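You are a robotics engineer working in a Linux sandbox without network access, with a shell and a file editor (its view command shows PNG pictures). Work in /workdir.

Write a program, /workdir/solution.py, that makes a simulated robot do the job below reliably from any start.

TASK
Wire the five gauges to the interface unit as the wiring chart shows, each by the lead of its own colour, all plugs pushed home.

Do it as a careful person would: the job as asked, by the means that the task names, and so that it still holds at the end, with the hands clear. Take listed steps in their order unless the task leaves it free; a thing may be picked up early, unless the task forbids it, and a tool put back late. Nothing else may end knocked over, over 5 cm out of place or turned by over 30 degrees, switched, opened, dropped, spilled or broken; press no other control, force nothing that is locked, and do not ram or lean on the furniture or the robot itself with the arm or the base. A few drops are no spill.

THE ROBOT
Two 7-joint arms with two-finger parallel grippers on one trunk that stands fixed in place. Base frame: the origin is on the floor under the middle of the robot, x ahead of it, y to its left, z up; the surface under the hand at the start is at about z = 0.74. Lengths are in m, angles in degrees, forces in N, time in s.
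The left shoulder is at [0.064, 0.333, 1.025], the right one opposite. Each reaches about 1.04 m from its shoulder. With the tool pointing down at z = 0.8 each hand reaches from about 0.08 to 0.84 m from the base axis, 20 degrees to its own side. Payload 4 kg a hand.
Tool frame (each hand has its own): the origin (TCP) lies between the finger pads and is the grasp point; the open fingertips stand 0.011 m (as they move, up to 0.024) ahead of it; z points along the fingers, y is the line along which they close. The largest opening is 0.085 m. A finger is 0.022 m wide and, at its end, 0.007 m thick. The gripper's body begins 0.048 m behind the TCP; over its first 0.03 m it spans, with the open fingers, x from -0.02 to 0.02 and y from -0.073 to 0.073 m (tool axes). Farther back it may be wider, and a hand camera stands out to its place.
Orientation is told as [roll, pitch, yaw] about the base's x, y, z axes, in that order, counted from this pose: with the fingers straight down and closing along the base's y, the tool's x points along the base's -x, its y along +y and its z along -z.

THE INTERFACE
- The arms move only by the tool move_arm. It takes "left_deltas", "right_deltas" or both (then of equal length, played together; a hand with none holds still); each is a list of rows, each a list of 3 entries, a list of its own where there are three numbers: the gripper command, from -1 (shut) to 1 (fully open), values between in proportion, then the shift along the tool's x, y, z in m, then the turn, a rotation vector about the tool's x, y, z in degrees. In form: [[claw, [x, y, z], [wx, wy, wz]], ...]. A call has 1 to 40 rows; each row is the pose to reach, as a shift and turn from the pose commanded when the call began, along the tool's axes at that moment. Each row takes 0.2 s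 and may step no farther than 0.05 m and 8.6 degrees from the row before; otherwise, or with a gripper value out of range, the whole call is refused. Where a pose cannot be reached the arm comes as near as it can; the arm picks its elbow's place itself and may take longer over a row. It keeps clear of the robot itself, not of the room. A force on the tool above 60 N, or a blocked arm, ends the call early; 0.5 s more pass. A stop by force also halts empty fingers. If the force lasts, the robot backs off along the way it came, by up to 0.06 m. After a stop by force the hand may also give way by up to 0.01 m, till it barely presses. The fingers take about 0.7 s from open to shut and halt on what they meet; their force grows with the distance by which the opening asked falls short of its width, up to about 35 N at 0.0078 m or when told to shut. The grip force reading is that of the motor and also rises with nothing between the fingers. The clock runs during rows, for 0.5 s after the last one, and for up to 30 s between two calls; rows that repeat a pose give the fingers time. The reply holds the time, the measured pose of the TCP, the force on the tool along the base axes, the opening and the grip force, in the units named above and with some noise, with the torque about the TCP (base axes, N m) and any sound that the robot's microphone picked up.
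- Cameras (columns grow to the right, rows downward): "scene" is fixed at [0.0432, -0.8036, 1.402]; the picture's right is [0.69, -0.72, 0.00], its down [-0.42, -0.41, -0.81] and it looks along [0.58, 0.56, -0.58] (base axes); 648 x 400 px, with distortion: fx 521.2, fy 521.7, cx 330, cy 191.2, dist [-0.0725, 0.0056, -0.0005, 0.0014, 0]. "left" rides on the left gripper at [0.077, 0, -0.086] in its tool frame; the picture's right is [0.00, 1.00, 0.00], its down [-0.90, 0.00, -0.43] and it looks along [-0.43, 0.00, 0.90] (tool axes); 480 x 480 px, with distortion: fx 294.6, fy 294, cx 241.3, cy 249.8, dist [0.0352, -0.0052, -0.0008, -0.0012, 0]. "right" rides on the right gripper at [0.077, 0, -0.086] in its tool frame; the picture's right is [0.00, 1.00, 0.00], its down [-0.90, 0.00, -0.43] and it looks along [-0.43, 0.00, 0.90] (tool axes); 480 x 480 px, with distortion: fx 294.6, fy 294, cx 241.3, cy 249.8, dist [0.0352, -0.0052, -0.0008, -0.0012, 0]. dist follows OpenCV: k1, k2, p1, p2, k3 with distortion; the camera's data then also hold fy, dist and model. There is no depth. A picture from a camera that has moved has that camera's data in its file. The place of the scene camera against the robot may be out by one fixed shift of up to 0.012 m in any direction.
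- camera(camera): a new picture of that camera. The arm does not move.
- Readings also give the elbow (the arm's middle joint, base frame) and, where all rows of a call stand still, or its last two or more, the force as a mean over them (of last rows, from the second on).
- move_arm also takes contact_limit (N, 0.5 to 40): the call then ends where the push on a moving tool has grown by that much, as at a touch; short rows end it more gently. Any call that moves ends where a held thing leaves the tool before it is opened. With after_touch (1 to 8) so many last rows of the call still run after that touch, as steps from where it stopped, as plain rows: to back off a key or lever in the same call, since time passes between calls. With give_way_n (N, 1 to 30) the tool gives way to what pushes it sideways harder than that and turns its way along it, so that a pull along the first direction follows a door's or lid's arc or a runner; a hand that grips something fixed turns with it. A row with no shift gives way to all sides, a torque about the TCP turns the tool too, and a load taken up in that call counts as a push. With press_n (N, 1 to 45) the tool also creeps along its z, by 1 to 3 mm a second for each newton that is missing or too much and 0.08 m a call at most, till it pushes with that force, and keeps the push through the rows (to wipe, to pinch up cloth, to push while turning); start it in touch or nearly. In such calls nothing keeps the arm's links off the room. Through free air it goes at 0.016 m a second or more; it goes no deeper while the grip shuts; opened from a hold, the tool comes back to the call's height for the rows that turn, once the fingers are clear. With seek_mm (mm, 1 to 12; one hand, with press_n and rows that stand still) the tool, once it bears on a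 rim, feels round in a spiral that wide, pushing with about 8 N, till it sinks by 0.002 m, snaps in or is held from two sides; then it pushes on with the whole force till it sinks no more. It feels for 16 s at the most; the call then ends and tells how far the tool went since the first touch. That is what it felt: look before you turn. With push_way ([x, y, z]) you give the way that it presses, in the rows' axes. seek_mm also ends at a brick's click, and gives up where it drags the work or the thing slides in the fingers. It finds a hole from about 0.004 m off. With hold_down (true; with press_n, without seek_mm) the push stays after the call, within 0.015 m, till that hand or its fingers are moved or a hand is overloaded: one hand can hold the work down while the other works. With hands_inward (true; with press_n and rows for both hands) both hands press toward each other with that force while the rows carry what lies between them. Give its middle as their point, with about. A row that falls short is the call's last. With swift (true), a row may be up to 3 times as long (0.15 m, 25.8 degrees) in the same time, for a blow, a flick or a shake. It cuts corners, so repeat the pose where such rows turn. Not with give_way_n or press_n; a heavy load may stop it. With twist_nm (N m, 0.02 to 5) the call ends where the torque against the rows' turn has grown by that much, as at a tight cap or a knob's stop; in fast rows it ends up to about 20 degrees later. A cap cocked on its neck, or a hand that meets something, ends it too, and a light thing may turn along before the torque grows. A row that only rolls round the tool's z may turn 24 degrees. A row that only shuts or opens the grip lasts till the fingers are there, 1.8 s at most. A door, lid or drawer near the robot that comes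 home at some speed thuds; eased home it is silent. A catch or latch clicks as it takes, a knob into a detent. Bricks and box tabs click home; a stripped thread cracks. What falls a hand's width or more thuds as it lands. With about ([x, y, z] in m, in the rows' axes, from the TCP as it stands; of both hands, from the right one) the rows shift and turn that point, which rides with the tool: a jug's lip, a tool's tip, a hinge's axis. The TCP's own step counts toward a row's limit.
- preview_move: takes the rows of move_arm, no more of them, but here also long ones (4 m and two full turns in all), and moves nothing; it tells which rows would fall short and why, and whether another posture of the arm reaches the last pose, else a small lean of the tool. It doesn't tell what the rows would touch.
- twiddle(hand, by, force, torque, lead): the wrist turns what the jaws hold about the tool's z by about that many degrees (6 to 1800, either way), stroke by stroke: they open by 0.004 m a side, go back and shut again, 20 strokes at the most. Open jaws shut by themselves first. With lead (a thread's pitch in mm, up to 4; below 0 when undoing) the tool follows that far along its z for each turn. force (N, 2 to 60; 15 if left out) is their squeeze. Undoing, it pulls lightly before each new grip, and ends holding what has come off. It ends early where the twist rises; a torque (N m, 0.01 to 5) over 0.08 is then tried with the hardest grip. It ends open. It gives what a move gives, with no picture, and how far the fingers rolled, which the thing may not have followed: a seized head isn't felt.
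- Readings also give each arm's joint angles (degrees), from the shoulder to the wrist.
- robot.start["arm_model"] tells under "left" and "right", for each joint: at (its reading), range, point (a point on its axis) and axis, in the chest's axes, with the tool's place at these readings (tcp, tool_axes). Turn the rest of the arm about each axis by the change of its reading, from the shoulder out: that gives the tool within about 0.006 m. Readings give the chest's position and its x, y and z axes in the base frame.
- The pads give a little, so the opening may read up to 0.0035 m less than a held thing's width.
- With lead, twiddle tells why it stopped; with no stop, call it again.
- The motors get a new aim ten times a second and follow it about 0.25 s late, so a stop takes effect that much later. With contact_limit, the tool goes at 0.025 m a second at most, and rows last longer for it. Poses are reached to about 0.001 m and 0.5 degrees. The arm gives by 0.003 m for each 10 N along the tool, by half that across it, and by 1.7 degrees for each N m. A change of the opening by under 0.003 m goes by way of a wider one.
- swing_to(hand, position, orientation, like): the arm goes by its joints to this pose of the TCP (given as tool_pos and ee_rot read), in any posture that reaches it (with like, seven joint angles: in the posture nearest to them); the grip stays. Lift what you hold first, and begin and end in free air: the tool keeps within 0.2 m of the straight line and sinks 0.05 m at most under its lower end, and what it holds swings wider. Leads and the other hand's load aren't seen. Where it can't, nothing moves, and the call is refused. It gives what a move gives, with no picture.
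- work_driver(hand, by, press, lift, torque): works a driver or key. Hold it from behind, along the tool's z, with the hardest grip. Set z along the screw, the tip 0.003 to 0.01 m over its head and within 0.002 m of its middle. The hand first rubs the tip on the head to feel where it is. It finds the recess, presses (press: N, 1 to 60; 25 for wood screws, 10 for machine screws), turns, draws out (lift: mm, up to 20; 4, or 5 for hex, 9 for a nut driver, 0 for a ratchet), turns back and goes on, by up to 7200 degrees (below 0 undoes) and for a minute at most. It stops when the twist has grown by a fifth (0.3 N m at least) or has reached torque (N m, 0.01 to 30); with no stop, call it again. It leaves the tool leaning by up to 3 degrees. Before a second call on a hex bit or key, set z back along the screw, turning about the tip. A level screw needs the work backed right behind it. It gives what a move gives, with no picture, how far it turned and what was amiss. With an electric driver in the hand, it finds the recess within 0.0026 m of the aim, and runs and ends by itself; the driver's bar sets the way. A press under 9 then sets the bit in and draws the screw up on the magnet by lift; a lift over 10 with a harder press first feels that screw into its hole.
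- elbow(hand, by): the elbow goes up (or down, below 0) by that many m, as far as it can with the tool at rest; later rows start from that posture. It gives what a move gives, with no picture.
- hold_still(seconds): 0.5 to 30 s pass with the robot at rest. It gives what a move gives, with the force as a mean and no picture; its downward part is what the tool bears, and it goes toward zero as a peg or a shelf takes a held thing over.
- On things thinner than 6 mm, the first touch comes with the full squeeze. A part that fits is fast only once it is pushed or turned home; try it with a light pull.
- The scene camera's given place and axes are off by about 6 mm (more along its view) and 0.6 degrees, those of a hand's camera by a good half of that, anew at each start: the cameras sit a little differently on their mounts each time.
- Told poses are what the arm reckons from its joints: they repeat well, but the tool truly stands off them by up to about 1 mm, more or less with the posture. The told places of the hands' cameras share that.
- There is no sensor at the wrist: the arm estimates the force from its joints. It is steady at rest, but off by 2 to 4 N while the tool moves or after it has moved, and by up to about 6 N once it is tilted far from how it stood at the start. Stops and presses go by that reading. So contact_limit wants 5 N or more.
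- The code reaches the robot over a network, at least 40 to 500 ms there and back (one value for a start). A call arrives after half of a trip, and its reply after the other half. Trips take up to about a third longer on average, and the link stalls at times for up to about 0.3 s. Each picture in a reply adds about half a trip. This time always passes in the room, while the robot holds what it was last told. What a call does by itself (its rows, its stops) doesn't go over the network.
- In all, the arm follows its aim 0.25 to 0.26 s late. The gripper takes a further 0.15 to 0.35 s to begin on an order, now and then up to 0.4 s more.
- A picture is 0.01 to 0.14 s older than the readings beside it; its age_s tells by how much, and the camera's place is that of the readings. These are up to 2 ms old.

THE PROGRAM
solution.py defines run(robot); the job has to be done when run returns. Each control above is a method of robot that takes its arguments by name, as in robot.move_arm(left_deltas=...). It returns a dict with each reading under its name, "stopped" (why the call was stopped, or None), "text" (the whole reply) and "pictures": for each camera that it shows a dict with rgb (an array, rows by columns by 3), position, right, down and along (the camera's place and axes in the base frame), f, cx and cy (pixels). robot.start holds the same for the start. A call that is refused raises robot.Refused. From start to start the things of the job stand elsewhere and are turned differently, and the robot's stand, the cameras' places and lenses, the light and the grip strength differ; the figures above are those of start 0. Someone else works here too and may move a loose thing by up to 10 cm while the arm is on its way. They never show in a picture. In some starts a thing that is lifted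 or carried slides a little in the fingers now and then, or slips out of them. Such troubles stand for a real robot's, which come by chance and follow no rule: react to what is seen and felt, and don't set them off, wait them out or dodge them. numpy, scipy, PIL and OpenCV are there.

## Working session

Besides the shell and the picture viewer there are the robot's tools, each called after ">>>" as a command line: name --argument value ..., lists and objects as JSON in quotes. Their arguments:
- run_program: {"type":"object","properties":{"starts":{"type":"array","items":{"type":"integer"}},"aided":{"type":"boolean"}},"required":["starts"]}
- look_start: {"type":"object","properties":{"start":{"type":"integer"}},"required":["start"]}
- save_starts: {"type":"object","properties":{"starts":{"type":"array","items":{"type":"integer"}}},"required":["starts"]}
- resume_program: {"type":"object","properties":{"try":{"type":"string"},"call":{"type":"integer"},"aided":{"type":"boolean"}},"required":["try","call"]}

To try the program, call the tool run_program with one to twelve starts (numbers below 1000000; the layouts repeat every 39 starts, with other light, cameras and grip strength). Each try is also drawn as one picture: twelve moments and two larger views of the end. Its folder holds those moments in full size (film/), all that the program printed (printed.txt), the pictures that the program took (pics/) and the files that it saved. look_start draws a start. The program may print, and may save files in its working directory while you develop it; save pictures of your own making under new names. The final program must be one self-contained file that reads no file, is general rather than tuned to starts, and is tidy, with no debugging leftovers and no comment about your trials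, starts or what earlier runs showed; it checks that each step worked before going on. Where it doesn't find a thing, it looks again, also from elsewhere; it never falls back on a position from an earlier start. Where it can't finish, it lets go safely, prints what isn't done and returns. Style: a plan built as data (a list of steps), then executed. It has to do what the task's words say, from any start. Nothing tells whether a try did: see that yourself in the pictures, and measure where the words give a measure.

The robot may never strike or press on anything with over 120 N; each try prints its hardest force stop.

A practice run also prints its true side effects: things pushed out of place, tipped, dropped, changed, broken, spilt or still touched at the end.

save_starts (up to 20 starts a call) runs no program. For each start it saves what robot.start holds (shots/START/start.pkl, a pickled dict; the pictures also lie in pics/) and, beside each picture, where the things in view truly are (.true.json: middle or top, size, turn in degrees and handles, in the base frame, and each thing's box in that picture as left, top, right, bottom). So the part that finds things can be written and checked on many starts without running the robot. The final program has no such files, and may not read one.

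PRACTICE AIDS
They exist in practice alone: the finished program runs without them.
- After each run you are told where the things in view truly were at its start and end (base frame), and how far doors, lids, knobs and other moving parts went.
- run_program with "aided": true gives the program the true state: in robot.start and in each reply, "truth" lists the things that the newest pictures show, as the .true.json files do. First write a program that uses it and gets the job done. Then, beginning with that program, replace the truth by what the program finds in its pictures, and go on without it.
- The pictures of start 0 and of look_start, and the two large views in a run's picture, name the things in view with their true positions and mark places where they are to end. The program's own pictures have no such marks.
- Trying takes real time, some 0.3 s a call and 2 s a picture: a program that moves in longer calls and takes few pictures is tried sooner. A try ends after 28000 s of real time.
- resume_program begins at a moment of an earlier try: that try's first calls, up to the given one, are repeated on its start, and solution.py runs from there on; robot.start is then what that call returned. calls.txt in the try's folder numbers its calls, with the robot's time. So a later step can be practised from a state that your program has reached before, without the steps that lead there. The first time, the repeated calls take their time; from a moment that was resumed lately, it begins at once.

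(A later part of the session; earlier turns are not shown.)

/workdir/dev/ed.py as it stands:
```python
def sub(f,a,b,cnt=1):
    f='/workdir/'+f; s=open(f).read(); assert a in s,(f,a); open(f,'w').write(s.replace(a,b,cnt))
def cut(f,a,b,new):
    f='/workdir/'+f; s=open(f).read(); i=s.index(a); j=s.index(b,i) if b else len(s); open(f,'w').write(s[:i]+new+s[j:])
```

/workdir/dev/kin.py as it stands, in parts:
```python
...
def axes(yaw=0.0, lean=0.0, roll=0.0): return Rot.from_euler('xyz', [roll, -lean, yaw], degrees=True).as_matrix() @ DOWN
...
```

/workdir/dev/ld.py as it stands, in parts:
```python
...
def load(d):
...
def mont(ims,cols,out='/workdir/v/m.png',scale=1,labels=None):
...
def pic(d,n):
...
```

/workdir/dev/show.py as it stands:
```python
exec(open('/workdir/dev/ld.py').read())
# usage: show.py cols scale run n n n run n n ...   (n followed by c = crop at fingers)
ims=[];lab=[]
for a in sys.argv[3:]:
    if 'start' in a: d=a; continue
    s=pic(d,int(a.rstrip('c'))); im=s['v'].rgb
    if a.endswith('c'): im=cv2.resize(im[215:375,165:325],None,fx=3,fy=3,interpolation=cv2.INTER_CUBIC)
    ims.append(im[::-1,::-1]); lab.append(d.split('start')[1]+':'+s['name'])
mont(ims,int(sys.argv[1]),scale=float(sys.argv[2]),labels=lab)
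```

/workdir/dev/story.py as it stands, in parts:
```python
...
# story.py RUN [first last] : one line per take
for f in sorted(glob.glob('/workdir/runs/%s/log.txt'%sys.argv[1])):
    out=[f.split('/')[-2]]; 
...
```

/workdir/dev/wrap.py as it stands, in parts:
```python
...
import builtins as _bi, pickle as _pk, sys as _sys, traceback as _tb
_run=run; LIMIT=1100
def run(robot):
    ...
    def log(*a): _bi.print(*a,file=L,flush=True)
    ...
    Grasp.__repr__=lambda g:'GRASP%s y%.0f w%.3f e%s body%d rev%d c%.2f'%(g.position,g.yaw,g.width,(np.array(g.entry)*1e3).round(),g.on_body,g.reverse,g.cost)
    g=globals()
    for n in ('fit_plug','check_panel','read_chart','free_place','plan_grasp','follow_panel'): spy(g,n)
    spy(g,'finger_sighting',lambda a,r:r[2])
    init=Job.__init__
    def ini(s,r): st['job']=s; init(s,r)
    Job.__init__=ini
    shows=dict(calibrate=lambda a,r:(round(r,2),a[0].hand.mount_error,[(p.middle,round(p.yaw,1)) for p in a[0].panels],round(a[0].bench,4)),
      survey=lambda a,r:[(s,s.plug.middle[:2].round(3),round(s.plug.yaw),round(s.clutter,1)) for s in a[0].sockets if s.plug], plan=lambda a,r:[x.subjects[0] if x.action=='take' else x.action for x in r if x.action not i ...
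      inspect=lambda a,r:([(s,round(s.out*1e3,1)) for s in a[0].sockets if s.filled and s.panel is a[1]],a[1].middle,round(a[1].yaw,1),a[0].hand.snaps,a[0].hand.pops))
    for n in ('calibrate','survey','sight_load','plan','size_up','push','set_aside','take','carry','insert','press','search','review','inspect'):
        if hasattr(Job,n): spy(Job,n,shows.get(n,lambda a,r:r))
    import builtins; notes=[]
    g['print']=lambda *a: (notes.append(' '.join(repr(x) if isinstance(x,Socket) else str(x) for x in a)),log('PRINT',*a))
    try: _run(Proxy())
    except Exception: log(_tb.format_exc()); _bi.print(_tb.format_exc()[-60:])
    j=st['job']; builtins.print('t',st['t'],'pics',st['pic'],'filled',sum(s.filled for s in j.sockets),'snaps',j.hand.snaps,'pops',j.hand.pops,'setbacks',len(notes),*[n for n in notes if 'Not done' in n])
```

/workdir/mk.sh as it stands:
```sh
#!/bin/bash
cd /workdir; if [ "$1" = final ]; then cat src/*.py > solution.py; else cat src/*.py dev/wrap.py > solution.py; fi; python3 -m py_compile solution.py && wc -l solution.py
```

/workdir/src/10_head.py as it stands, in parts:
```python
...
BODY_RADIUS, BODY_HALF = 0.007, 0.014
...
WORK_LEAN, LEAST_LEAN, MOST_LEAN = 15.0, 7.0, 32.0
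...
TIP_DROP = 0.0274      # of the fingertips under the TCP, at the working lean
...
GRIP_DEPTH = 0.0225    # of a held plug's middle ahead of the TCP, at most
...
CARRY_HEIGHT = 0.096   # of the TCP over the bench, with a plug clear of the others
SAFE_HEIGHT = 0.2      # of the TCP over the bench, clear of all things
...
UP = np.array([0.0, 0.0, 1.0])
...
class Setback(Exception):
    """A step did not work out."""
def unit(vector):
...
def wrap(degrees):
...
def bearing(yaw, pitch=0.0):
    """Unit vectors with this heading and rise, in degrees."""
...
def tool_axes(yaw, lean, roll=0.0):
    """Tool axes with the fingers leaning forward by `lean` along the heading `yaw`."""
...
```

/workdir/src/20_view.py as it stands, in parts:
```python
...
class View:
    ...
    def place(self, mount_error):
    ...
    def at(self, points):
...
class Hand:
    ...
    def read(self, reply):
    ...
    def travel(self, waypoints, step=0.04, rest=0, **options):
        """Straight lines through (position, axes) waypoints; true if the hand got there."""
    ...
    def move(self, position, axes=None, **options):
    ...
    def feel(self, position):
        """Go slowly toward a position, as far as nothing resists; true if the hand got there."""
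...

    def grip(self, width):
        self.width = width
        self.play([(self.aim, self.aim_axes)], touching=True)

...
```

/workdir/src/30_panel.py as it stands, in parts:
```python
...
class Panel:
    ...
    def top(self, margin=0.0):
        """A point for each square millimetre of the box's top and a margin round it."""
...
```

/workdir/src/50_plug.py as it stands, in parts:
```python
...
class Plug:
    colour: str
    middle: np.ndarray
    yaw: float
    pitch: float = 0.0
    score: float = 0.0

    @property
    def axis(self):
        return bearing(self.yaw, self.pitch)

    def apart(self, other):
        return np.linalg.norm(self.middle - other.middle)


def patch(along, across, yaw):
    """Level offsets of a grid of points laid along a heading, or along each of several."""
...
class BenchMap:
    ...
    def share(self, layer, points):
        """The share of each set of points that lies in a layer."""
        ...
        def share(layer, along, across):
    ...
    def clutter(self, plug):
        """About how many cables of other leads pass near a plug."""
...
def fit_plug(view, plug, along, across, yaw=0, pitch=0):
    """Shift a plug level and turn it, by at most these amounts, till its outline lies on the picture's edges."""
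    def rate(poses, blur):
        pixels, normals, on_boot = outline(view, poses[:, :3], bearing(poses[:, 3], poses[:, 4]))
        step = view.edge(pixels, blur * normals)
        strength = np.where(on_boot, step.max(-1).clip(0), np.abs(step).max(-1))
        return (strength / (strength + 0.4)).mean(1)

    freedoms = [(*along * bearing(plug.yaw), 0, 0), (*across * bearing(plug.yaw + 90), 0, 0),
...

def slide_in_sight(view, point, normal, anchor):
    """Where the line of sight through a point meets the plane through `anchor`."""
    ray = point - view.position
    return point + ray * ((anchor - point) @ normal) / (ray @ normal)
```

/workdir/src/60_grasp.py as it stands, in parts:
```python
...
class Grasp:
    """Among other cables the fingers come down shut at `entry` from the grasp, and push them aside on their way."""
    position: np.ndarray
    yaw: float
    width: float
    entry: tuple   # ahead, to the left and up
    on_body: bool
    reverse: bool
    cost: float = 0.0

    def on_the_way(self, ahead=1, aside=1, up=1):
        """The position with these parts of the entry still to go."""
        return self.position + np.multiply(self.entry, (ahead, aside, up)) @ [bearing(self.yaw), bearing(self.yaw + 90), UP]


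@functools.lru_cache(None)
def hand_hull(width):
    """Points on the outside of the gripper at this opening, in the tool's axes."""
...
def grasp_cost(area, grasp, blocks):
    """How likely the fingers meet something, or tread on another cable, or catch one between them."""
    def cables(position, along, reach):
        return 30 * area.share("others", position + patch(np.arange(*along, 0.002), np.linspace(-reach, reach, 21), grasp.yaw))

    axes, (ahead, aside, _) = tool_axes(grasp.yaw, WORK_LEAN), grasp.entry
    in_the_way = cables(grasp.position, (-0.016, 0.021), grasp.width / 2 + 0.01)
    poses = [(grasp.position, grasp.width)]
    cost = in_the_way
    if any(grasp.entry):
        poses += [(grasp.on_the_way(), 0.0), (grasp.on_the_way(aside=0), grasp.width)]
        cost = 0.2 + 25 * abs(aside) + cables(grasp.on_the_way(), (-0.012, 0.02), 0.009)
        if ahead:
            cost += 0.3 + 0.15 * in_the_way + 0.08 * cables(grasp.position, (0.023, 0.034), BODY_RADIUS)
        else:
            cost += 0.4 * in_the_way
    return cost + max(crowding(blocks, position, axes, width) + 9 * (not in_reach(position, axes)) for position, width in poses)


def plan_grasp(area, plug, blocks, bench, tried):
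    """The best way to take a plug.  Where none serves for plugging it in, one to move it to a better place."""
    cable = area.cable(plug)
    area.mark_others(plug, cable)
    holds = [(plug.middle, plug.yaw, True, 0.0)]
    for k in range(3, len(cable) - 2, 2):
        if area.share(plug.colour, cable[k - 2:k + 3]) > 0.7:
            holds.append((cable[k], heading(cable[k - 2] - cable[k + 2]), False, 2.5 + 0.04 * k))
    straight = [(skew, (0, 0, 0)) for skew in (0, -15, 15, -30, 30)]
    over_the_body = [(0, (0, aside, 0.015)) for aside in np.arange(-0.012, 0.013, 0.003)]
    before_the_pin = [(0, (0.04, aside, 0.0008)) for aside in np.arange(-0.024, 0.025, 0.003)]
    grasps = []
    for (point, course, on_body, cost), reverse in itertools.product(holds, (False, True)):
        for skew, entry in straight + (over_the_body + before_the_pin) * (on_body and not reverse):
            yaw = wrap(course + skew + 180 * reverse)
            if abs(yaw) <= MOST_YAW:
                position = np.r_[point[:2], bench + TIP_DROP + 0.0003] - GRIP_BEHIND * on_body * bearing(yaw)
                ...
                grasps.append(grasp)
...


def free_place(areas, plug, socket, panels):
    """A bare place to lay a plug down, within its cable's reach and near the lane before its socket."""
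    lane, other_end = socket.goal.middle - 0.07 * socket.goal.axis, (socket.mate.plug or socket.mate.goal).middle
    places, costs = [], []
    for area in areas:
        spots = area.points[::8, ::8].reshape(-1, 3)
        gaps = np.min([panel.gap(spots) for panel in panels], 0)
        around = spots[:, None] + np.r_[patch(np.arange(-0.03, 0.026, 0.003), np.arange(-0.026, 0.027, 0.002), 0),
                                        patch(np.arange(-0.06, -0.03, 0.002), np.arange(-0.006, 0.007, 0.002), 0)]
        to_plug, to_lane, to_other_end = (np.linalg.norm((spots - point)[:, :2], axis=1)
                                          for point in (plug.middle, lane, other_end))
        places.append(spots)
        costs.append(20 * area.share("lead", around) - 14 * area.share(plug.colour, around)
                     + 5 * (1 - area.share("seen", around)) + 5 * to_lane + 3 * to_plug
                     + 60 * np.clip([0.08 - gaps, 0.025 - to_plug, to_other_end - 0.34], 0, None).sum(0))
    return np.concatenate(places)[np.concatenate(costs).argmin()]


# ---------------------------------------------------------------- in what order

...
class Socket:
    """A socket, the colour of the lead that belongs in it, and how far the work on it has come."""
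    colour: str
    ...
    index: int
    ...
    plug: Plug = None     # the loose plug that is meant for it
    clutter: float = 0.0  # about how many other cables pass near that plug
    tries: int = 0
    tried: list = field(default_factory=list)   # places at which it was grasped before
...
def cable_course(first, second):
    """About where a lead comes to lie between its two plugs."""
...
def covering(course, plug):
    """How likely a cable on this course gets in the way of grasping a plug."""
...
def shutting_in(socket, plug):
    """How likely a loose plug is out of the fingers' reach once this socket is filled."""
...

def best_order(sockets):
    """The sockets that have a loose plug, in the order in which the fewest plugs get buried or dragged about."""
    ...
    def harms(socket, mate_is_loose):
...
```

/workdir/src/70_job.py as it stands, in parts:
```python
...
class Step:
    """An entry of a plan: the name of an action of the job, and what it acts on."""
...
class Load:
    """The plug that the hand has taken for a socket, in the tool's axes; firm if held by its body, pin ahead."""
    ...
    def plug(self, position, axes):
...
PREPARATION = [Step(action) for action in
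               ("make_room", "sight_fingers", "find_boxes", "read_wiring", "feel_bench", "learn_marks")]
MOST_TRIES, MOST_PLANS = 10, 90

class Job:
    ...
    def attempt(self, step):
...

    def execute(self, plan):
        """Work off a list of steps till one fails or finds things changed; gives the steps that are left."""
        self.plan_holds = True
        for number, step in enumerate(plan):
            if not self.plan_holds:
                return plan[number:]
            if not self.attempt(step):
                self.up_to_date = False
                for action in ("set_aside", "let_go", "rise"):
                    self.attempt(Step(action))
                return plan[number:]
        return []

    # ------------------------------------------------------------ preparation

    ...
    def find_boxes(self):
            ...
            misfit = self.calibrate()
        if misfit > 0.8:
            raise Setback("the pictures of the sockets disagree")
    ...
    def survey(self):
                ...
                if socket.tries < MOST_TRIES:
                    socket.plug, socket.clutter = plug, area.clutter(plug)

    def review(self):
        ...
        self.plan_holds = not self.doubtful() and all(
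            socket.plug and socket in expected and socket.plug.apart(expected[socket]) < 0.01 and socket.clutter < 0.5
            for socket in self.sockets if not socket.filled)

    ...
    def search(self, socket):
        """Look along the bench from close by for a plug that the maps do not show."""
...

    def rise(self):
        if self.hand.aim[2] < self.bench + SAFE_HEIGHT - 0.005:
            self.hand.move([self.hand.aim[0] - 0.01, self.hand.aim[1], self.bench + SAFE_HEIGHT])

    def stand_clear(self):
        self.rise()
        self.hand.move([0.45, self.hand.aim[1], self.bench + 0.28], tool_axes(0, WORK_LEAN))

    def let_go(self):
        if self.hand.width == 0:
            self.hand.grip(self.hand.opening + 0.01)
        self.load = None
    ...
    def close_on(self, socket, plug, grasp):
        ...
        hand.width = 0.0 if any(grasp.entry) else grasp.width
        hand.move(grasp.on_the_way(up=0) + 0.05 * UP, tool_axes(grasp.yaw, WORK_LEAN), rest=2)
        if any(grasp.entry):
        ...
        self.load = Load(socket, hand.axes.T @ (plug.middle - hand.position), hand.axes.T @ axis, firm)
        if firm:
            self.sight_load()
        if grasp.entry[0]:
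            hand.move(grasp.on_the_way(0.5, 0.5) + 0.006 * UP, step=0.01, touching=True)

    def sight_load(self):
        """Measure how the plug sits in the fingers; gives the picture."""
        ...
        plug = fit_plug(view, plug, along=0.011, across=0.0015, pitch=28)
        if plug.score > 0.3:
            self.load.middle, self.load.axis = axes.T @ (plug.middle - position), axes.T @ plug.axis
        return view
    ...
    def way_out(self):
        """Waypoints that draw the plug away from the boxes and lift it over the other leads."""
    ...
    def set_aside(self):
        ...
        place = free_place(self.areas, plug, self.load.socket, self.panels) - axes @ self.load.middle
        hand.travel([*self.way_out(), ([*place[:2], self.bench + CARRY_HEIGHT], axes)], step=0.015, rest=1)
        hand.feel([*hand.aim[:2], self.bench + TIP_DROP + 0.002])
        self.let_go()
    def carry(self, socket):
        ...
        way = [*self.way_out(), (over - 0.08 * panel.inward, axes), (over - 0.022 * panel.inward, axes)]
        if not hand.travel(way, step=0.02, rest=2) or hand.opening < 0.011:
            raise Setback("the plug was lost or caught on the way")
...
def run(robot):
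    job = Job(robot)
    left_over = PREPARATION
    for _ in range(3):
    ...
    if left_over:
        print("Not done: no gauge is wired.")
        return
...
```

View /workdir/v/m.png

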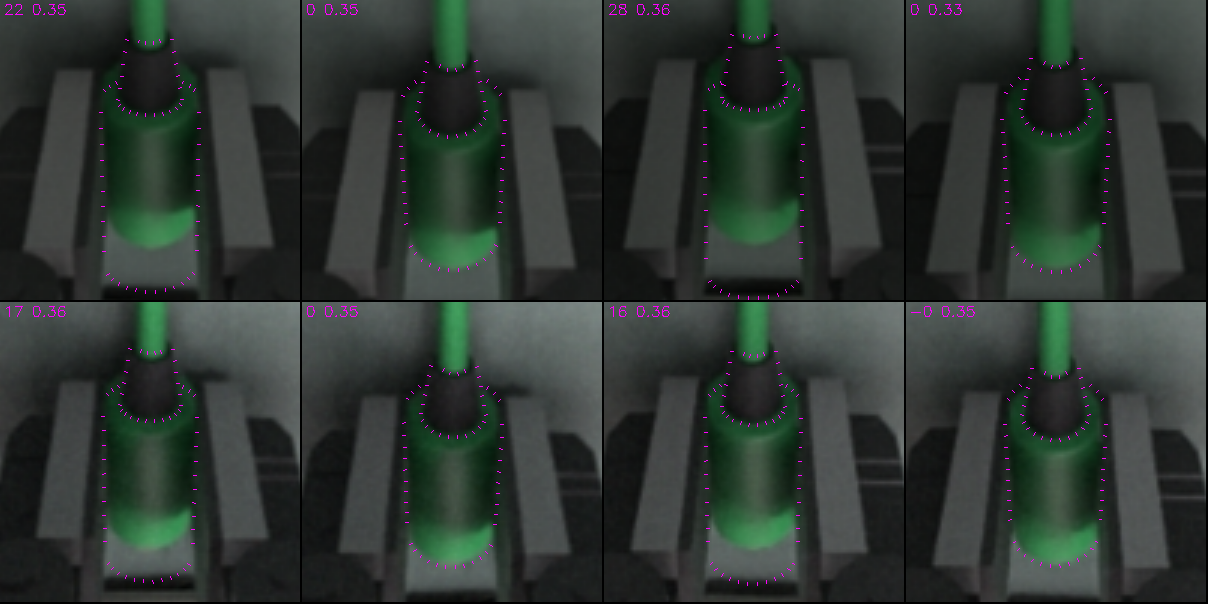

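```bash
cd /workdir && python3 - <<'E'
exec(open('dev/ed.py').read())
sub('src/50_plug.py',"        return (strength / (strength + 0.4)).mean(1)\n","        return (strength / (strength + 0.4)).mean(1) - PRIOR * np.abs(poses[:, 4] - plug.pitch)\n")
E
cat > dev/t_load.py <<'E'
exec(open('/workdir/dev/ld.py').read())
from multiprocessing import Pool
def one(f):
    global PRIOR
    d,n=f.split('/')[-2],int(f.split('/')[-1][1:4])
    s=pic(d,n); v=s['v']; position,axes=s['pose']; c,mid,ax=s['held']
    T=[t for t in s['truth'] or [] if t['name']==c+' plug' and np.linalg.norm(np.array(t['centre'])-position)<0.04]
    if not T: return None
    p=Load(Socket(c,None,0),mid,ax,True).plug(position,axes)
    p.middle=slide_in_sight(v,p.middle,axes[:,2],position+GRIP_DEPTH*axes[:,2])
    out=[]
    for PRIOR in (0,0.001,0.002):
        q=fit_plug(v,p,0.011,0.0015,pitch=28); tp=T[0]['tilt']-90
        if abs(wrap(T[0]['yaw']+90-q.yaw))>90: tp=tp
        out.append((q.pitch-tp,1e3*(q.middle-T[0]['centre'])@bearing(q.yaw),q.score,tp))
    return d,n,c,np.array(out)
R=[r for r in Pool(2).map(one,sorted(glob.glob('/workdir/runs/%s/p*_sight_load.pkl'%sys.argv[1]))) if r]
A=np.array([r[3] for r in R]); print(len(R),np.percentile(np.abs(A[...,0]),(50,90,99),axis=0),np.percentile(A[...,2],(1,10),axis=0))
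np.set_printoptions(precision=2)
for r in R:
    if np.abs(r[3][:,0]).max()>5 or abs(r[3][0,3])>10: print(*r[:3],r[3][0,3],r[3][:,0].round(),r[3][:,2])
E
time python3 dev/t_load.py '01[57]*'
```

```text
370 [[ 0.56    0.5599  0.5177]
 [ 1.4626  1.1902  1.1218]
 [27.2485  4.7736  3.3375]] [[0.316  0.3099 0.3066]
 [0.3563 0.3536 0.3534]]
015_start14 17 green 0.0 [27. -1. -1.] [0.34 0.35 0.35]
015_start25 103 red -26.0 [2. 3. 3.] [0.42 0.39 0.37]
015_start32 40 yellow -24.0 [2. 2. 2.] [0.47 0.45 0.43]
015_start32 169 green 1.0 [-35. -34. -34.] [0.33 0.3  0.26]
017_start1 18 green 0.0 [22. -0. -0.] [0.35 0.35 0.35]
017_start10 18 green 0.0 [16. -0. -0.] [0.36 0.35 0.35]
017_start11 84 green 0.0 [ 7. -1. -1.] [0.38 0.37 0.37]
017_start11 120 white -29.0 [2. 3. 3.] [0.41 0.38 0.36]
017_start15 42 red 0.0 [-5. -5. -5.] [0.31 0.3  0.3 ]
017_start16 97 red -19.0 [1. 1. 2.] [0.35 0.33 0.31]
017_start18 96 green -11.0 [1. 1. 1.] [0.38 0.37 0.36]
017_start2 19 green 0.0 [17. -0. -0.] [0.36 0.35 0.35]
017_start2 28 green 1.0 [ 7. -1. -1.] [0.4  0.39 0.39]
017_start4 117 yellow 1.0 [29.  0.  0.] [0.37 0.41 0.41]
017_start4 140 white -1.0 [11. 11.  2.] [0.39 0.38 0.41]
017_start4 158 white 1.0 [17. -0. -0.] [0.42 0.48 0.48]
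017_start4 185 white 0.0 [-32.   5.   5.] [0.39 0.43 0.43]
017_start6 18 green 0.0 [28. 17. -0.] [0.36 0.33 0.33]
real	0m40.247s
user	1m12.429s
sys	0m6.321s
```

```bash
cd /workdir && sed -n "/^#97 /,/^#108 /p" runs/017_start11/log.txt | cut -c1-130 | sed 's/ J .*//' | grep '^#'; python3 dev/show.py 3 0.9 017_start11 33 017_start4 41 017_start18 91
```

```text
#97 PIC 32 sight_load 
#98 carry t=166.1 [0.5587, -0.2307, 0.8338] [0.3, -15.4, -0.1] F [1.8, 0.4, -1.4] o 0.0139  
#99 PIC 33 sight_load 
#100 insert t=168.5 [0.5614, -0.2305, 0.7934] [-0.1, -14.3, 0.0] F [0.1, -0.6, 0.9] o 0.0139  
#101 push t=171.2 [0.5757, -0.2305, 0.7934] [0.0, -14.1, 0.1] F [-3.8, 0.5, 1.2] o 0.0139  
#102 push t=172.4 [0.5771, -0.2304, 0.7934] [-0.1, -13.9, 0.1] F [-8.7, -0.2, 1.5] o 0.0139  
#103 push t=173.7 [0.5784, -0.2304, 0.7938] [-0.1, -13.7, 0.2] F [-11.3, -0.8, 2.3] o 0.0139  
#104 push t=174.9 [0.5824, -0.2305, 0.7936] [-0.2, -13.8, 0.1] F [-11.3, -0.7, 1.4] o 0.0139  snap
#105 push t=176.0 [0.5822, -0.2305, 0.7934] [-0.1, -14.3, 0.0] F [-0.9, -0.2, -1.0] o 0.0139  
#106 let_go t=177.3 [0.5822, -0.2306, 0.7935] [-0.1, -14.3, 0.0] F [0.3, 0.4, -1.7] o 0.0236  
#107 rise t=178.7 [0.5736, -0.2297, 0.9397] [0.2, -14.6, -0.1] F [0.7, 0.4, 0.7] o 0.0236  pop
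#108 face t=181.8 [0.5839, -0.4977, 0.9408] [-0.1, -30.0, 0.1] F [1.8, 0.1, -0.2] o 0.0853  
```

View /workdir/v/m.png

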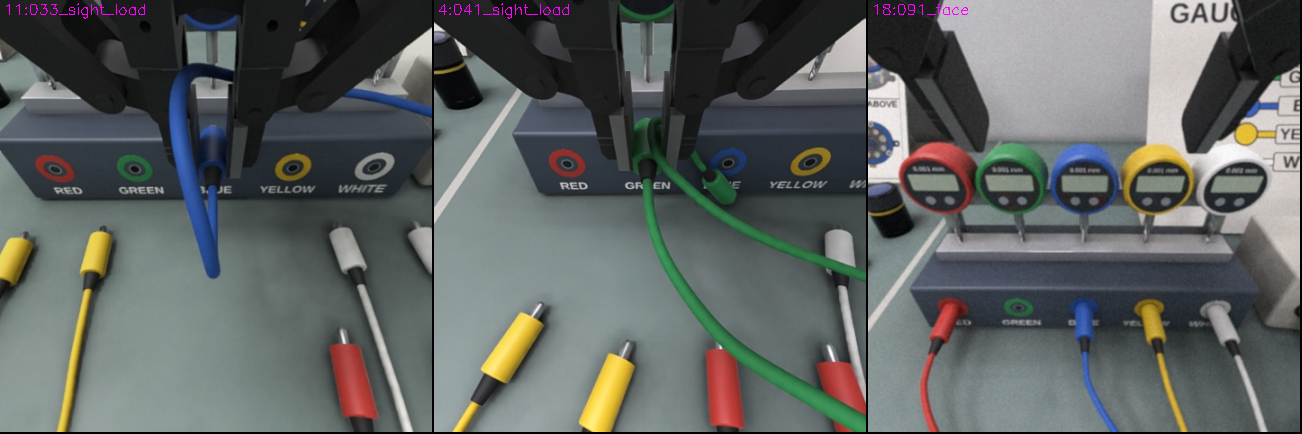

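```bash
cd /workdir && python3 dev/show.py 4 0.65 017_start11 32c 017_start4 40c 017_start17 100c 017_start4 116c 017_start16 66c 80c 017_start10 97c 017_start15 42c
```

```text
(no output)
```

View /workdir/v/m.png

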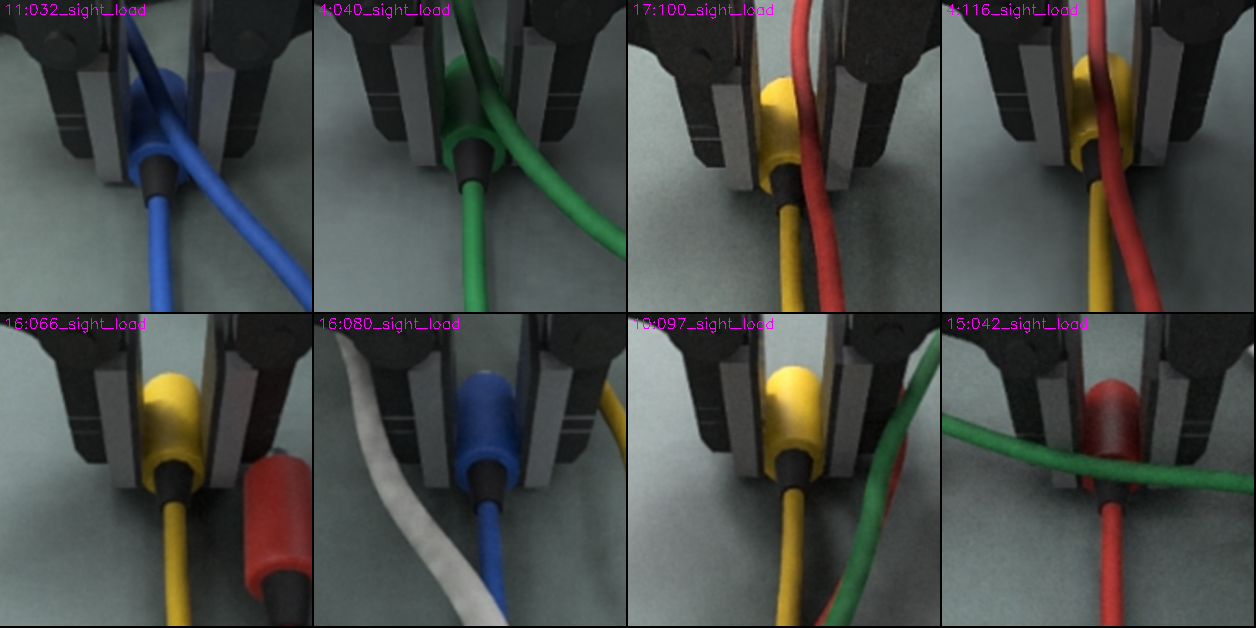

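```bash
cd /workdir && sed -i 's/ - PRIOR \* np.abs/ - 0.002 * np.abs/' src/50_plug.py && cat > dev/t_trap.py <<'E'
exec(open('/workdir/dev/ld.py').read())
from multiprocessing import Pool
def one(f):
    d,n=f.split('/')[-2],int(f.split('/')[-1][1:4])
    s=pic(d,n); v=s['v']; position,axes=s['pose']; c,mid,ax=s['held']
    if position[2]>0.79: return None
    p=Load(Socket(c,None,0),mid,ax,True).plug(position,axes)
    p.middle=slide_in_sight(v,p.middle,axes[:,2],position+GRIP_DEPTH*axes[:,2])
    q=fit_plug(v,p,0.011,0.0015,pitch=28)
    along,across=np.meshgrid(np.arange(-0.01,0.04,0.0005),np.arange(-0.009,0.0091,0.0005),indexing='ij')
    im=v.at(q.middle+BODY_RADIUS*UP+along[...,None]*q.axis+across[...,None]*axes[:,1])
    return d[1:3]+'/'+d.split('start')[1]+':%d'%n,im
R=[r for r in Pool(2).map(one,sorted(glob.glob('/workdir/runs/%s/p*_sight_load.pkl'%sys.argv[1]))) if r]
pickle.dump(R,open('/tmp/trap.pkl','wb'))
E
python3 dev/t_trap.py '01[3-7]*'; cat > /tmp/f.py <<'E'
exec(open('/workdir/dev/ld.py').read())
R=pickle.load(open('/tmp/trap.pkl','rb'))
def sc(im):
    g=np.log(im[54:80,7:30]+25); return np.ptp(g,axis=1).max(-1).min()
R.sort(key=lambda r:-sc(r[1])); print(len(R),[(r[0],round(float(sc(r[1])),2)) for r in R[:34]])
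mont([r[1][::-1,::-1]*1.3 for r in R[:34]],17,scale=2,labels=['%.2f'%sc(r[1]) for r in R[:34]])
E
python3 /tmp/f.py
```

```text
221 [('15/32:169', 1.72), ('14/0:191', 0.93), ('17/15:53', 0.92), ('16/32:18', 0.88), ('17/11:32', 0.87), ('14/0:334', 0.85), ('17/17:100', 0.85), ('14/0:213', 0.84), ('17/4:116', 0.83), ('17/4:40', 0.8), ('15/3:86', 0.63), ('17/11:92', 0.62), ('14/0:345', 0.53), ('17/11:135', 0.53), ('14/0:360', 0.48), ('14/0:180', 0.39), ('17/11:84', 0.34), ('14/0:159', 0.32), ('17/2:78', 0.23), ('15/3:42', 0.19), ('15/5:33', 0.19), ('15/3:75', 0.18), ('14/0:69', 0.18), ('15/32:79', 0.17), ('16/32:71', 0.14), ('17/18:26', 0.14), ('15/25:95', 0.13), ('15/9:119', 0.12), ('15/3:31', 0.12), ('17/7:60', 0.12), ('17/11:99', 0.11), ('17/2:27', 0.11), ('17/17:84', 0.11), ('17/16:34', 0.11)]
```

View /workdir/v/m.png

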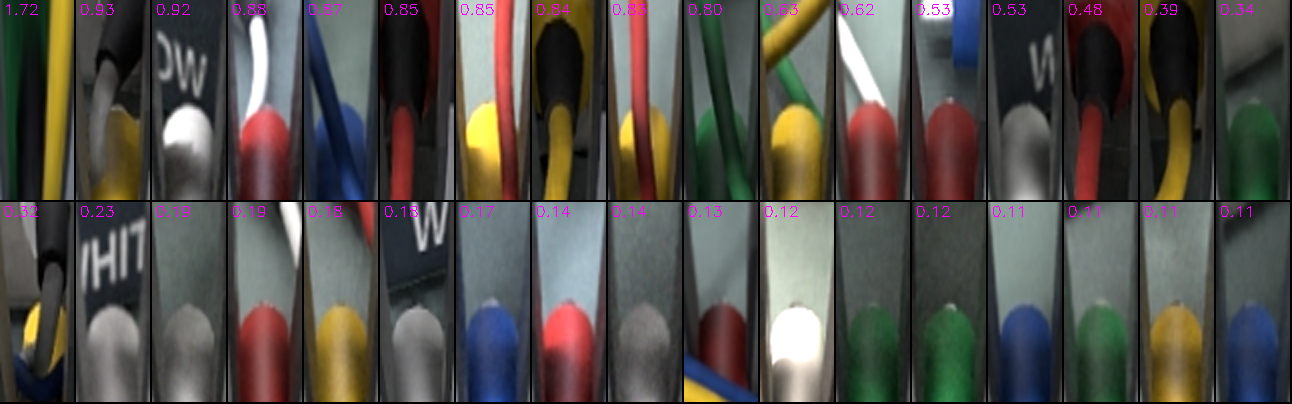

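```bash
cd /workdir && cp -r src dev/src_v3 && python3 - <<'E'
exec(open('dev/ed.py').read())
# hand
sub('src/20_view.py','''    def grip(self, width):''','''    def haul(self, waypoints):
        """Go through waypoints unless a cable holds the hand back; true if it got there."""
        return self.travel(waypoints, step=0.03, rest=2, contact_limit=6)

    def grip(self, width):''')
# plug
sub('src/50_plug.py',"    score: float = 0.0\n","    score: float = 0.0\n    clutter: float = 0.0   # about how many other cables pass near it\n")
sub('src/50_plug.py','''def slide_in_sight(''','''def cable_caught(view, plug):
    """Whether a cable runs on from a held plug's top through the gap between the fingers."""
    gap = plug.middle + BODY_RADIUS * UP + patch(np.linspace(0.017, 0.03, 20), np.linspace(-0.0055, 0.0055, 23), plug.yaw)
    return np.ptp(np.log(view.at(gap.reshape(23, 20, 3)) + 25), axis=0).max(-1).min() > 0.6


def slide_in_sight(''')
# grasp
cut('src/60_grasp.py','''    """Among other cables''','@functools.lru_cache(None)\ndef hand_hull','''    """Among other cables the fingers come down shut at `entry` from the grasp, and plough them off the plug."""
    position: np.ndarray
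    yaw: float
    width: float
    entry: tuple   # ahead and to the left
    on_body: bool
    reverse: bool
    cost: float = 0.0

    def on_the_way(self, ahead=1, aside=1):
        """The position with these parts of the entry still to go."""
        shift = np.multiply(self.entry, (ahead, aside)) @ bearing([self.yaw, self.yaw + 90])
        return self.position + shift + 0.0008 * any(self.entry) * UP


''')
cut('src/60_grasp.py','''    axes, (ahead, aside, _) =''','    return cost + max(','''    axes = tool_axes(grasp.yaw, WORK_LEAN)
    poses = [(grasp.position, grasp.width)]
    cost = cables(grasp.position, (-0.016, 0.021), grasp.width / 2 + 0.01)
    if any(grasp.entry):
        poses += [(grasp.on_the_way(), 0.0), (grasp.on_the_way(aside=0), grasp.width)]
        cost = (0.5 + 0.15 * cost + 25 * abs(grasp.entry[1]) + cables(grasp.on_the_way(), (-0.012, 0.02), 0.009)
                + 0.08 * cables(grasp.position, (0.023, 0.034), BODY_RADIUS))
''')
cut('src/60_grasp.py',"    straight = [(skew","    grasps = []",'''    straight = [(skew, (0, 0)) for skew in (0, -15, 15, -30, 30)]
    ploughing = [(0, (0.04, aside)) for aside in np.arange(-0.024, 0.025, 0.003)]
''')
sub('src/60_grasp.py',"(over_the_body + before_the_pin)","ploughing")
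cut('src/60_grasp.py','def free_place','# ---------------------------------------------------------------- in what order','''def free_place(areas, plug, socket, panels):
    """A bare place near by to lay a plug down: well before the boxes, and within its cable's reach."""
    anchors = (plug, socket.plug, socket.mate.plug or socket.mate.goal)
    room = np.r_[patch(np.arange(-0.03, 0.026, 0.003), np.arange(-0.026, 0.027, 0.002), 0),
                 patch(np.arange(-0.06, -0.03, 0.002), np.arange(-0.006, 0.007, 0.002), 0)]
    places, costs = [], []
    for area in areas:
        spots = area.points[::8, ::8].reshape(-1, 3)
        before = np.min([(panel.middle - spots) @ panel.inward for panel in panels], 0)
        lead, own, seen = (area.share(layer, spots[:, None] + room) for layer in ("lead", plug.colour, "seen"))
        to_hand, to_origin, to_other_end = (np.linalg.norm((spots - anchor.middle)[:, :2], axis=1) for anchor in anchors)
        excess = np.clip([0.1 - before, before - 0.24, 0.03 - to_origin, to_other_end - 0.34], 0, None).sum(0)
        places.append(spots)
        costs.append(20 * lead - 14 * own - 5 * seen + 9 * to_hand + 3 * to_origin + 60 * excess)
    return np.concatenate(places)[np.concatenate(costs).argmin()]


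''')
sub('src/60_grasp.py',"    clutter: float = 0.0  # about how many other cables pass near that plug\n","")
cut('src/60_grasp.py','def best_order',None,'''def harms(socket, waiting, mate_is_loose):
    """How much harder each waiting socket's plug gets to grasp by filling this one."""
    mate, goal = socket.mate, socket.goal
    course = cable_course(goal, mate.plug)[:18] if mate_is_loose else cable_course(goal, mate.goal)
    harm = {other: (1 + other.plug.clutter) * covering(course, other.plug) + 5 * shutting_in(socket, other.plug)
            for other in waiting}
    if mate_is_loose:
        sides = (mate.plug.middle - [socket.plug.middle, goal.middle]) @ socket.panel.right
        harm[mate] += 0.4 * (sides.prod() < 0) + np.clip(mate.plug.apart(goal) / 0.1 - 3, 0, 1.5)
    return harm


def cheapest_order(sockets):
    """The least harm with which the loose plugs go into their sockets, and the order of sockets for that."""
    waiting = tuple(socket for socket in sockets if socket.plug)
    harm = functools.lru_cache(None)(harms)
    shut = {(other, socket): shutting_in(other, socket.plug) for other in sockets for socket in waiting}

    @functools.lru_cache(None)
    def finish(left):
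        urgency = {socket: 0.1 * socket.plug.clutter + 0.04 * (socket.mate not in left) + 0.1 * socket.tries
                   + 0.5 * sum(shut[other, socket] for other in sockets if other not in left) for socket in left}
        options = []
        for socket in left:
            rest = tuple(other for other in left if other is not socket)
            cost, order = finish(rest)
            cost += sum(harm(socket, waiting, socket.mate in rest)[other] + urgency[other] for other in rest)
            options.append((cost, [socket, *order]))
        return min(options, key=lambda option: option[0], default=(0.0, []))

    return finish(waiting)


def best_order(sockets):
    """The order in which the fewest plugs get buried; a lead's two plugs trade sockets where that helps."""
    cost, order = cheapest_order(sockets)
    for socket in sockets[::2]:
        plugs = socket.plug, socket.mate.plug
        if all(plugs):
            socket.mate.plug, socket.plug = plugs
            traded = cheapest_order(sockets)
            if traded[0] < cost - 0.6:
                cost, order = traded
            else:
                socket.plug, socket.mate.plug = plugs
    return order


''')
# job
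J='src/70_job.py'
sub(J,"socket.plug, socket.clutter = plug, area.clutter(plug)","socket.plug = replace(plug, clutter=area.clutter(plug))")
sub(J,'''            socket.plug and socket in expected and socket.plug.apart(expected[socket]) < 0.01 and socket.clutter < 0.5
            for''','''            socket in expected and socket.plug and socket.plug.apart(expected[socket]) < 0.01
            and socket.plug.clutter < 0.5 for''')
sub(J,"        if misfit > 0.8:","        if misfit > 0.8 or np.abs(hand.mount_error[:3]).max() > 0.018:")
sub(J,"hand.move(grasp.on_the_way(up=0) + 0.05 * UP","hand.move(grasp.on_the_way() + 0.05 * UP")
sub(J,'''        if firm:
            self.sight_load()
        if grasp.entry[0]:
''','''        if firm and cable_caught(self.sight_load(), self.load.plug(hand.position, hand.axes)):
            raise Setback("a cable is caught between the fingers")
        if any(grasp.entry):
''')
sub(J,"        if plug.score > 0.3:\n            self.load.middle","        if plug.score > 0.28:\n            self.load.middle")
sub(J,"hand.travel([*self.way_out(), ([*place[:2], self.bench + CARRY_HEIGHT], axes)], step=0.015, rest=1)\n        hand.feel([*hand.aim[:2], self.bench + TIP_DROP + 0.002])",
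 "if not hand.haul([*self.way_out(), ([*place[:2], self.bench + CARRY_HEIGHT], axes)]):\n            hand.haul([(hand.aim + 0.02 * unit(self.load.socket.plug.middle - hand.aim) * (1, 1, 0), hand.aim_axes)])\n        hand.feel([*hand.aim[:2], self.bench + TIP_DROP + 0.002])")
sub(J,"if not hand.travel(way, step=0.02, rest=2) or","if not hand.haul(way) or")
cut(J,"    def rise(self):","    def stand_clear",'''    def rise(self):
        """Go up clear of all things, slipping sideways out of any cable that has caught a finger."""
        hand, height = self.hand, self.bench + SAFE_HEIGHT
        for aside in (0.0, 0.06, -0.12, 0.18):
            if hand.aim[2] > height - 0.005:
                return
            x, y, z = hand.aim + (0, aside * (hand.aim[2] > self.bench + CARRY_HEIGHT), 0)
            hand.haul([((x, y, z), hand.aim_axes), ((x - 0.01, y, height), hand.aim_axes)])
        hand.move([*hand.aim[:2], height])

''')
cut(J,"    left_over = PREPARATION","        print(\"Not done: no","    if not any(job.execute(PREPARATION) for _ in range(3)):\n")
cut(J,"    def execute(self, plan):","    # ------------------------------------------------------------ preparation",'''    def execute(self, plan):
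        """Work off a list of steps till one fails or finds things changed; true if all went as planned."""
        self.plan_holds = True
        for step in plan:
            if not self.attempt(step):
                self.plan_holds = self.up_to_date = False
                for remedy in RECOVERY:
                    self.attempt(remedy)
            if not self.plan_holds:
                break
        return self.plan_holds

''')
sub(J,"MOST_TRIES, MOST_PLANS",'RECOVERY = [Step(action) for action in ("set_aside", "let_go", "rise")]\nMOST_TRIES, MOST_PLANS')
sub('dev/wrap.py',"round(s.clutter,1)","round(s.plug.clutter,1)")
sub('dev/wrap.py',"LIMIT=1100","LIMIT=1800")
E
./mk.sh
```

```text
1454 solution.py
```

>>> run_program --starts '[4]' --aided true

```text
start 4: the program ran to its end; ended at 1181 s after 536 calls; force stops 0; side effects: none; picture: runs/019_start4/film.png
truly, at the start (base frame, m): yellow lead middle [0.413, -0.087, 0.743]; yellow plug middle [0.551, -0.114, 0.747], turned -112.0 degrees; yellow plug middle [0.532, -0.162, 0.747], turned -112.0 degrees; red lead middle [0.394, -0.228, 0.743]; red plug middle [0.535, -0.214, 0.747], turned -95.0 degrees; red plug middle [0.53, -0.265, 0.747], turned -95.0 degrees; white lead middle [0.414, -0.386, 0.743]; white plug middle [0.545, -0.331, 0.747], turned -80.0 degrees; white plug middle [0.553, -0.381, 0.747], turned -82.0 degrees; green lead middle [0.437, -0.429, 0.743]; green plug middle [0.568, -0.43, 0.747], turned -94.0 degrees; green plug middle [0.579, -0.467, 0.747], turned -104.0 degrees; blue lead middle [0.44, -0.534, 0.743]; blue plug middle [0.578, -0.562, 0.747], turned -112.0 degrees; blue plug middle [0.559, -0.61, 0.747], turned -112.0 degrees; white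 lamp module middle [0.629, 0.035, 0.75], turned 90.0 degrees
truly, at the end (base frame, m): yellow lead middle [0.554, -0.421, 0.767]; yellow plug middle [0.646, -0.29, 0.774], turned -89.0 degrees; yellow plug middle [0.646, -0.578, 0.774], turned 85.0 degrees; red lead middle [0.536, -0.292, 0.759]; red plug middle [0.645, -0.125, 0.774], turned -89.0 degrees; red plug middle [0.649, -0.455, 0.774], turned -92.0 degrees; white lead middle [0.57, -0.437, 0.756]; white plug middle [0.646, -0.344, 0.774], turned -90.0 degrees; white plug middle [0.648, -0.496, 0.774], turned -87.0 degrees; green lead middle [0.559, -0.321, 0.757]; green plug middle [0.649, -0.414, 0.774], turned -93.0 degrees; green plug middle [0.645, -0.18, 0.774], turned -88.0 degrees; blue lead middle [0.543, -0.39, 0.77]; blue plug middle [0.647, -0.537, 0.774], turned -91.0 degrees; blue plug middle [0.645, -0.234, 0.774], turned -90.0 degrees; gauge frame middle [0.701, -0.234, 0.819], turned -90.0 degrees
t 1180.6 pics 162 filled 10 snaps 10 pops 0 setbacks 8
```

```bash
cd /workdir && python3 dev/story.py '019*'
```

```text
019_start4 | wG yG bI yI rG gG(0.9)
  wI #207 p64 y-16 c2.6 CABLE !plug has to be laid down and taken aside |
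  wI #230 p71 y-15 c1.1 e[40, 0] !fingers closed on nothing |
  wI #257 p80 y-20 c2.6 e[40, 0] stop(#266 close_on) !fingers closed on nothing | gI rI
  wI #344 p108 y52 c3.4 REV !plug has to be laid down and taken aside |
  wI #369 p116 y42 c2.7 REV !plug has to be laid down and taken aside |
  wI #394 p124 y-8 c2.0 REV !plug has to be laid down and taken aside |
  wI #419 p132 y-21 c2.0 REV !plug has to be laid down and taken aside |
  wI #440 p138 y-2 c3.4 REV !plug has to be laid down and taken aside |
  wI #461 p144 y90 c1.1 e[40, 12] ok BOX2 |
  press wI ok | bG
```

```bash
cd /workdir && cat > dev/top.py <<'E'
exec(open('/workdir/dev/ld.py').read())
import re
# top.py cols run pic pic ... : top-down crops of map_closely pictures with the logged grasp
ims=[];lab=[]
for a in sys.argv[2:]:
    if 'start' in a: d=a; log=open('/workdir/runs/%s/log.txt'%d).read(); continue
    s=pic(d,int(a)); v=s['v']; blk=log.split('PIC %s '%a)[1].split('\n== ')[0]
    m=re.search(r'GRASP\[(.*?)\] y(\S+) w(\S+) e\[(.*?)\]',blk); mid=v.position[:2]+(0.02,0); H=0.11; R=0.0007
    st=np.arange(H,-H,-R); X,Y=np.meshgrid(mid[0]+st,mid[1]+st,indexing='ij'); im=np.ascontiguousarray(np.nan_to_num(v.at(np.dstack([X,Y,0*X+0.746]))).astype(np.uint8))
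    px=lambda q:np.rint((H-(q[:,:2]-mid)[:,::-1])/R).astype(np.int32)
    if m:
        g=Grasp(np.array(m[1].split(),float),float(m[2]),float(m[3]),tuple(np.array(m[4].split(),float)[:2]/1e3),1,0)
        def box(pos,a0,a1,col): cv2.polylines(im,[px(pos+patch((-0.004,0.017),(a0,a1),g.yaw)[[0,1,3,2]])],True,col,1)
        for sg in (1,-1): box(g.position,sg*g.width/2,sg*(g.width/2+0.007),(255,0,255))
        if any(g.entry): box(g.on_the_way(),-0.007,0.007,(0,255,255))
    f=re.search(r'free_place \[(.*?)\]',blk)
    if f: cv2.circle(im,tuple(px(np.array([f[1].split()],float))[0].clip(2,310).tolist()),5,(255,128,0),2)
    ims.append(im); lab.append(d.split('start')[1]+':'+a)
mont(ims,int(sys.argv[1]),labels=lab)
E
python3 dev/top.py 5 019_start4 64 71 80 108 116 124 132 138 144
```

```text
(no output)
```

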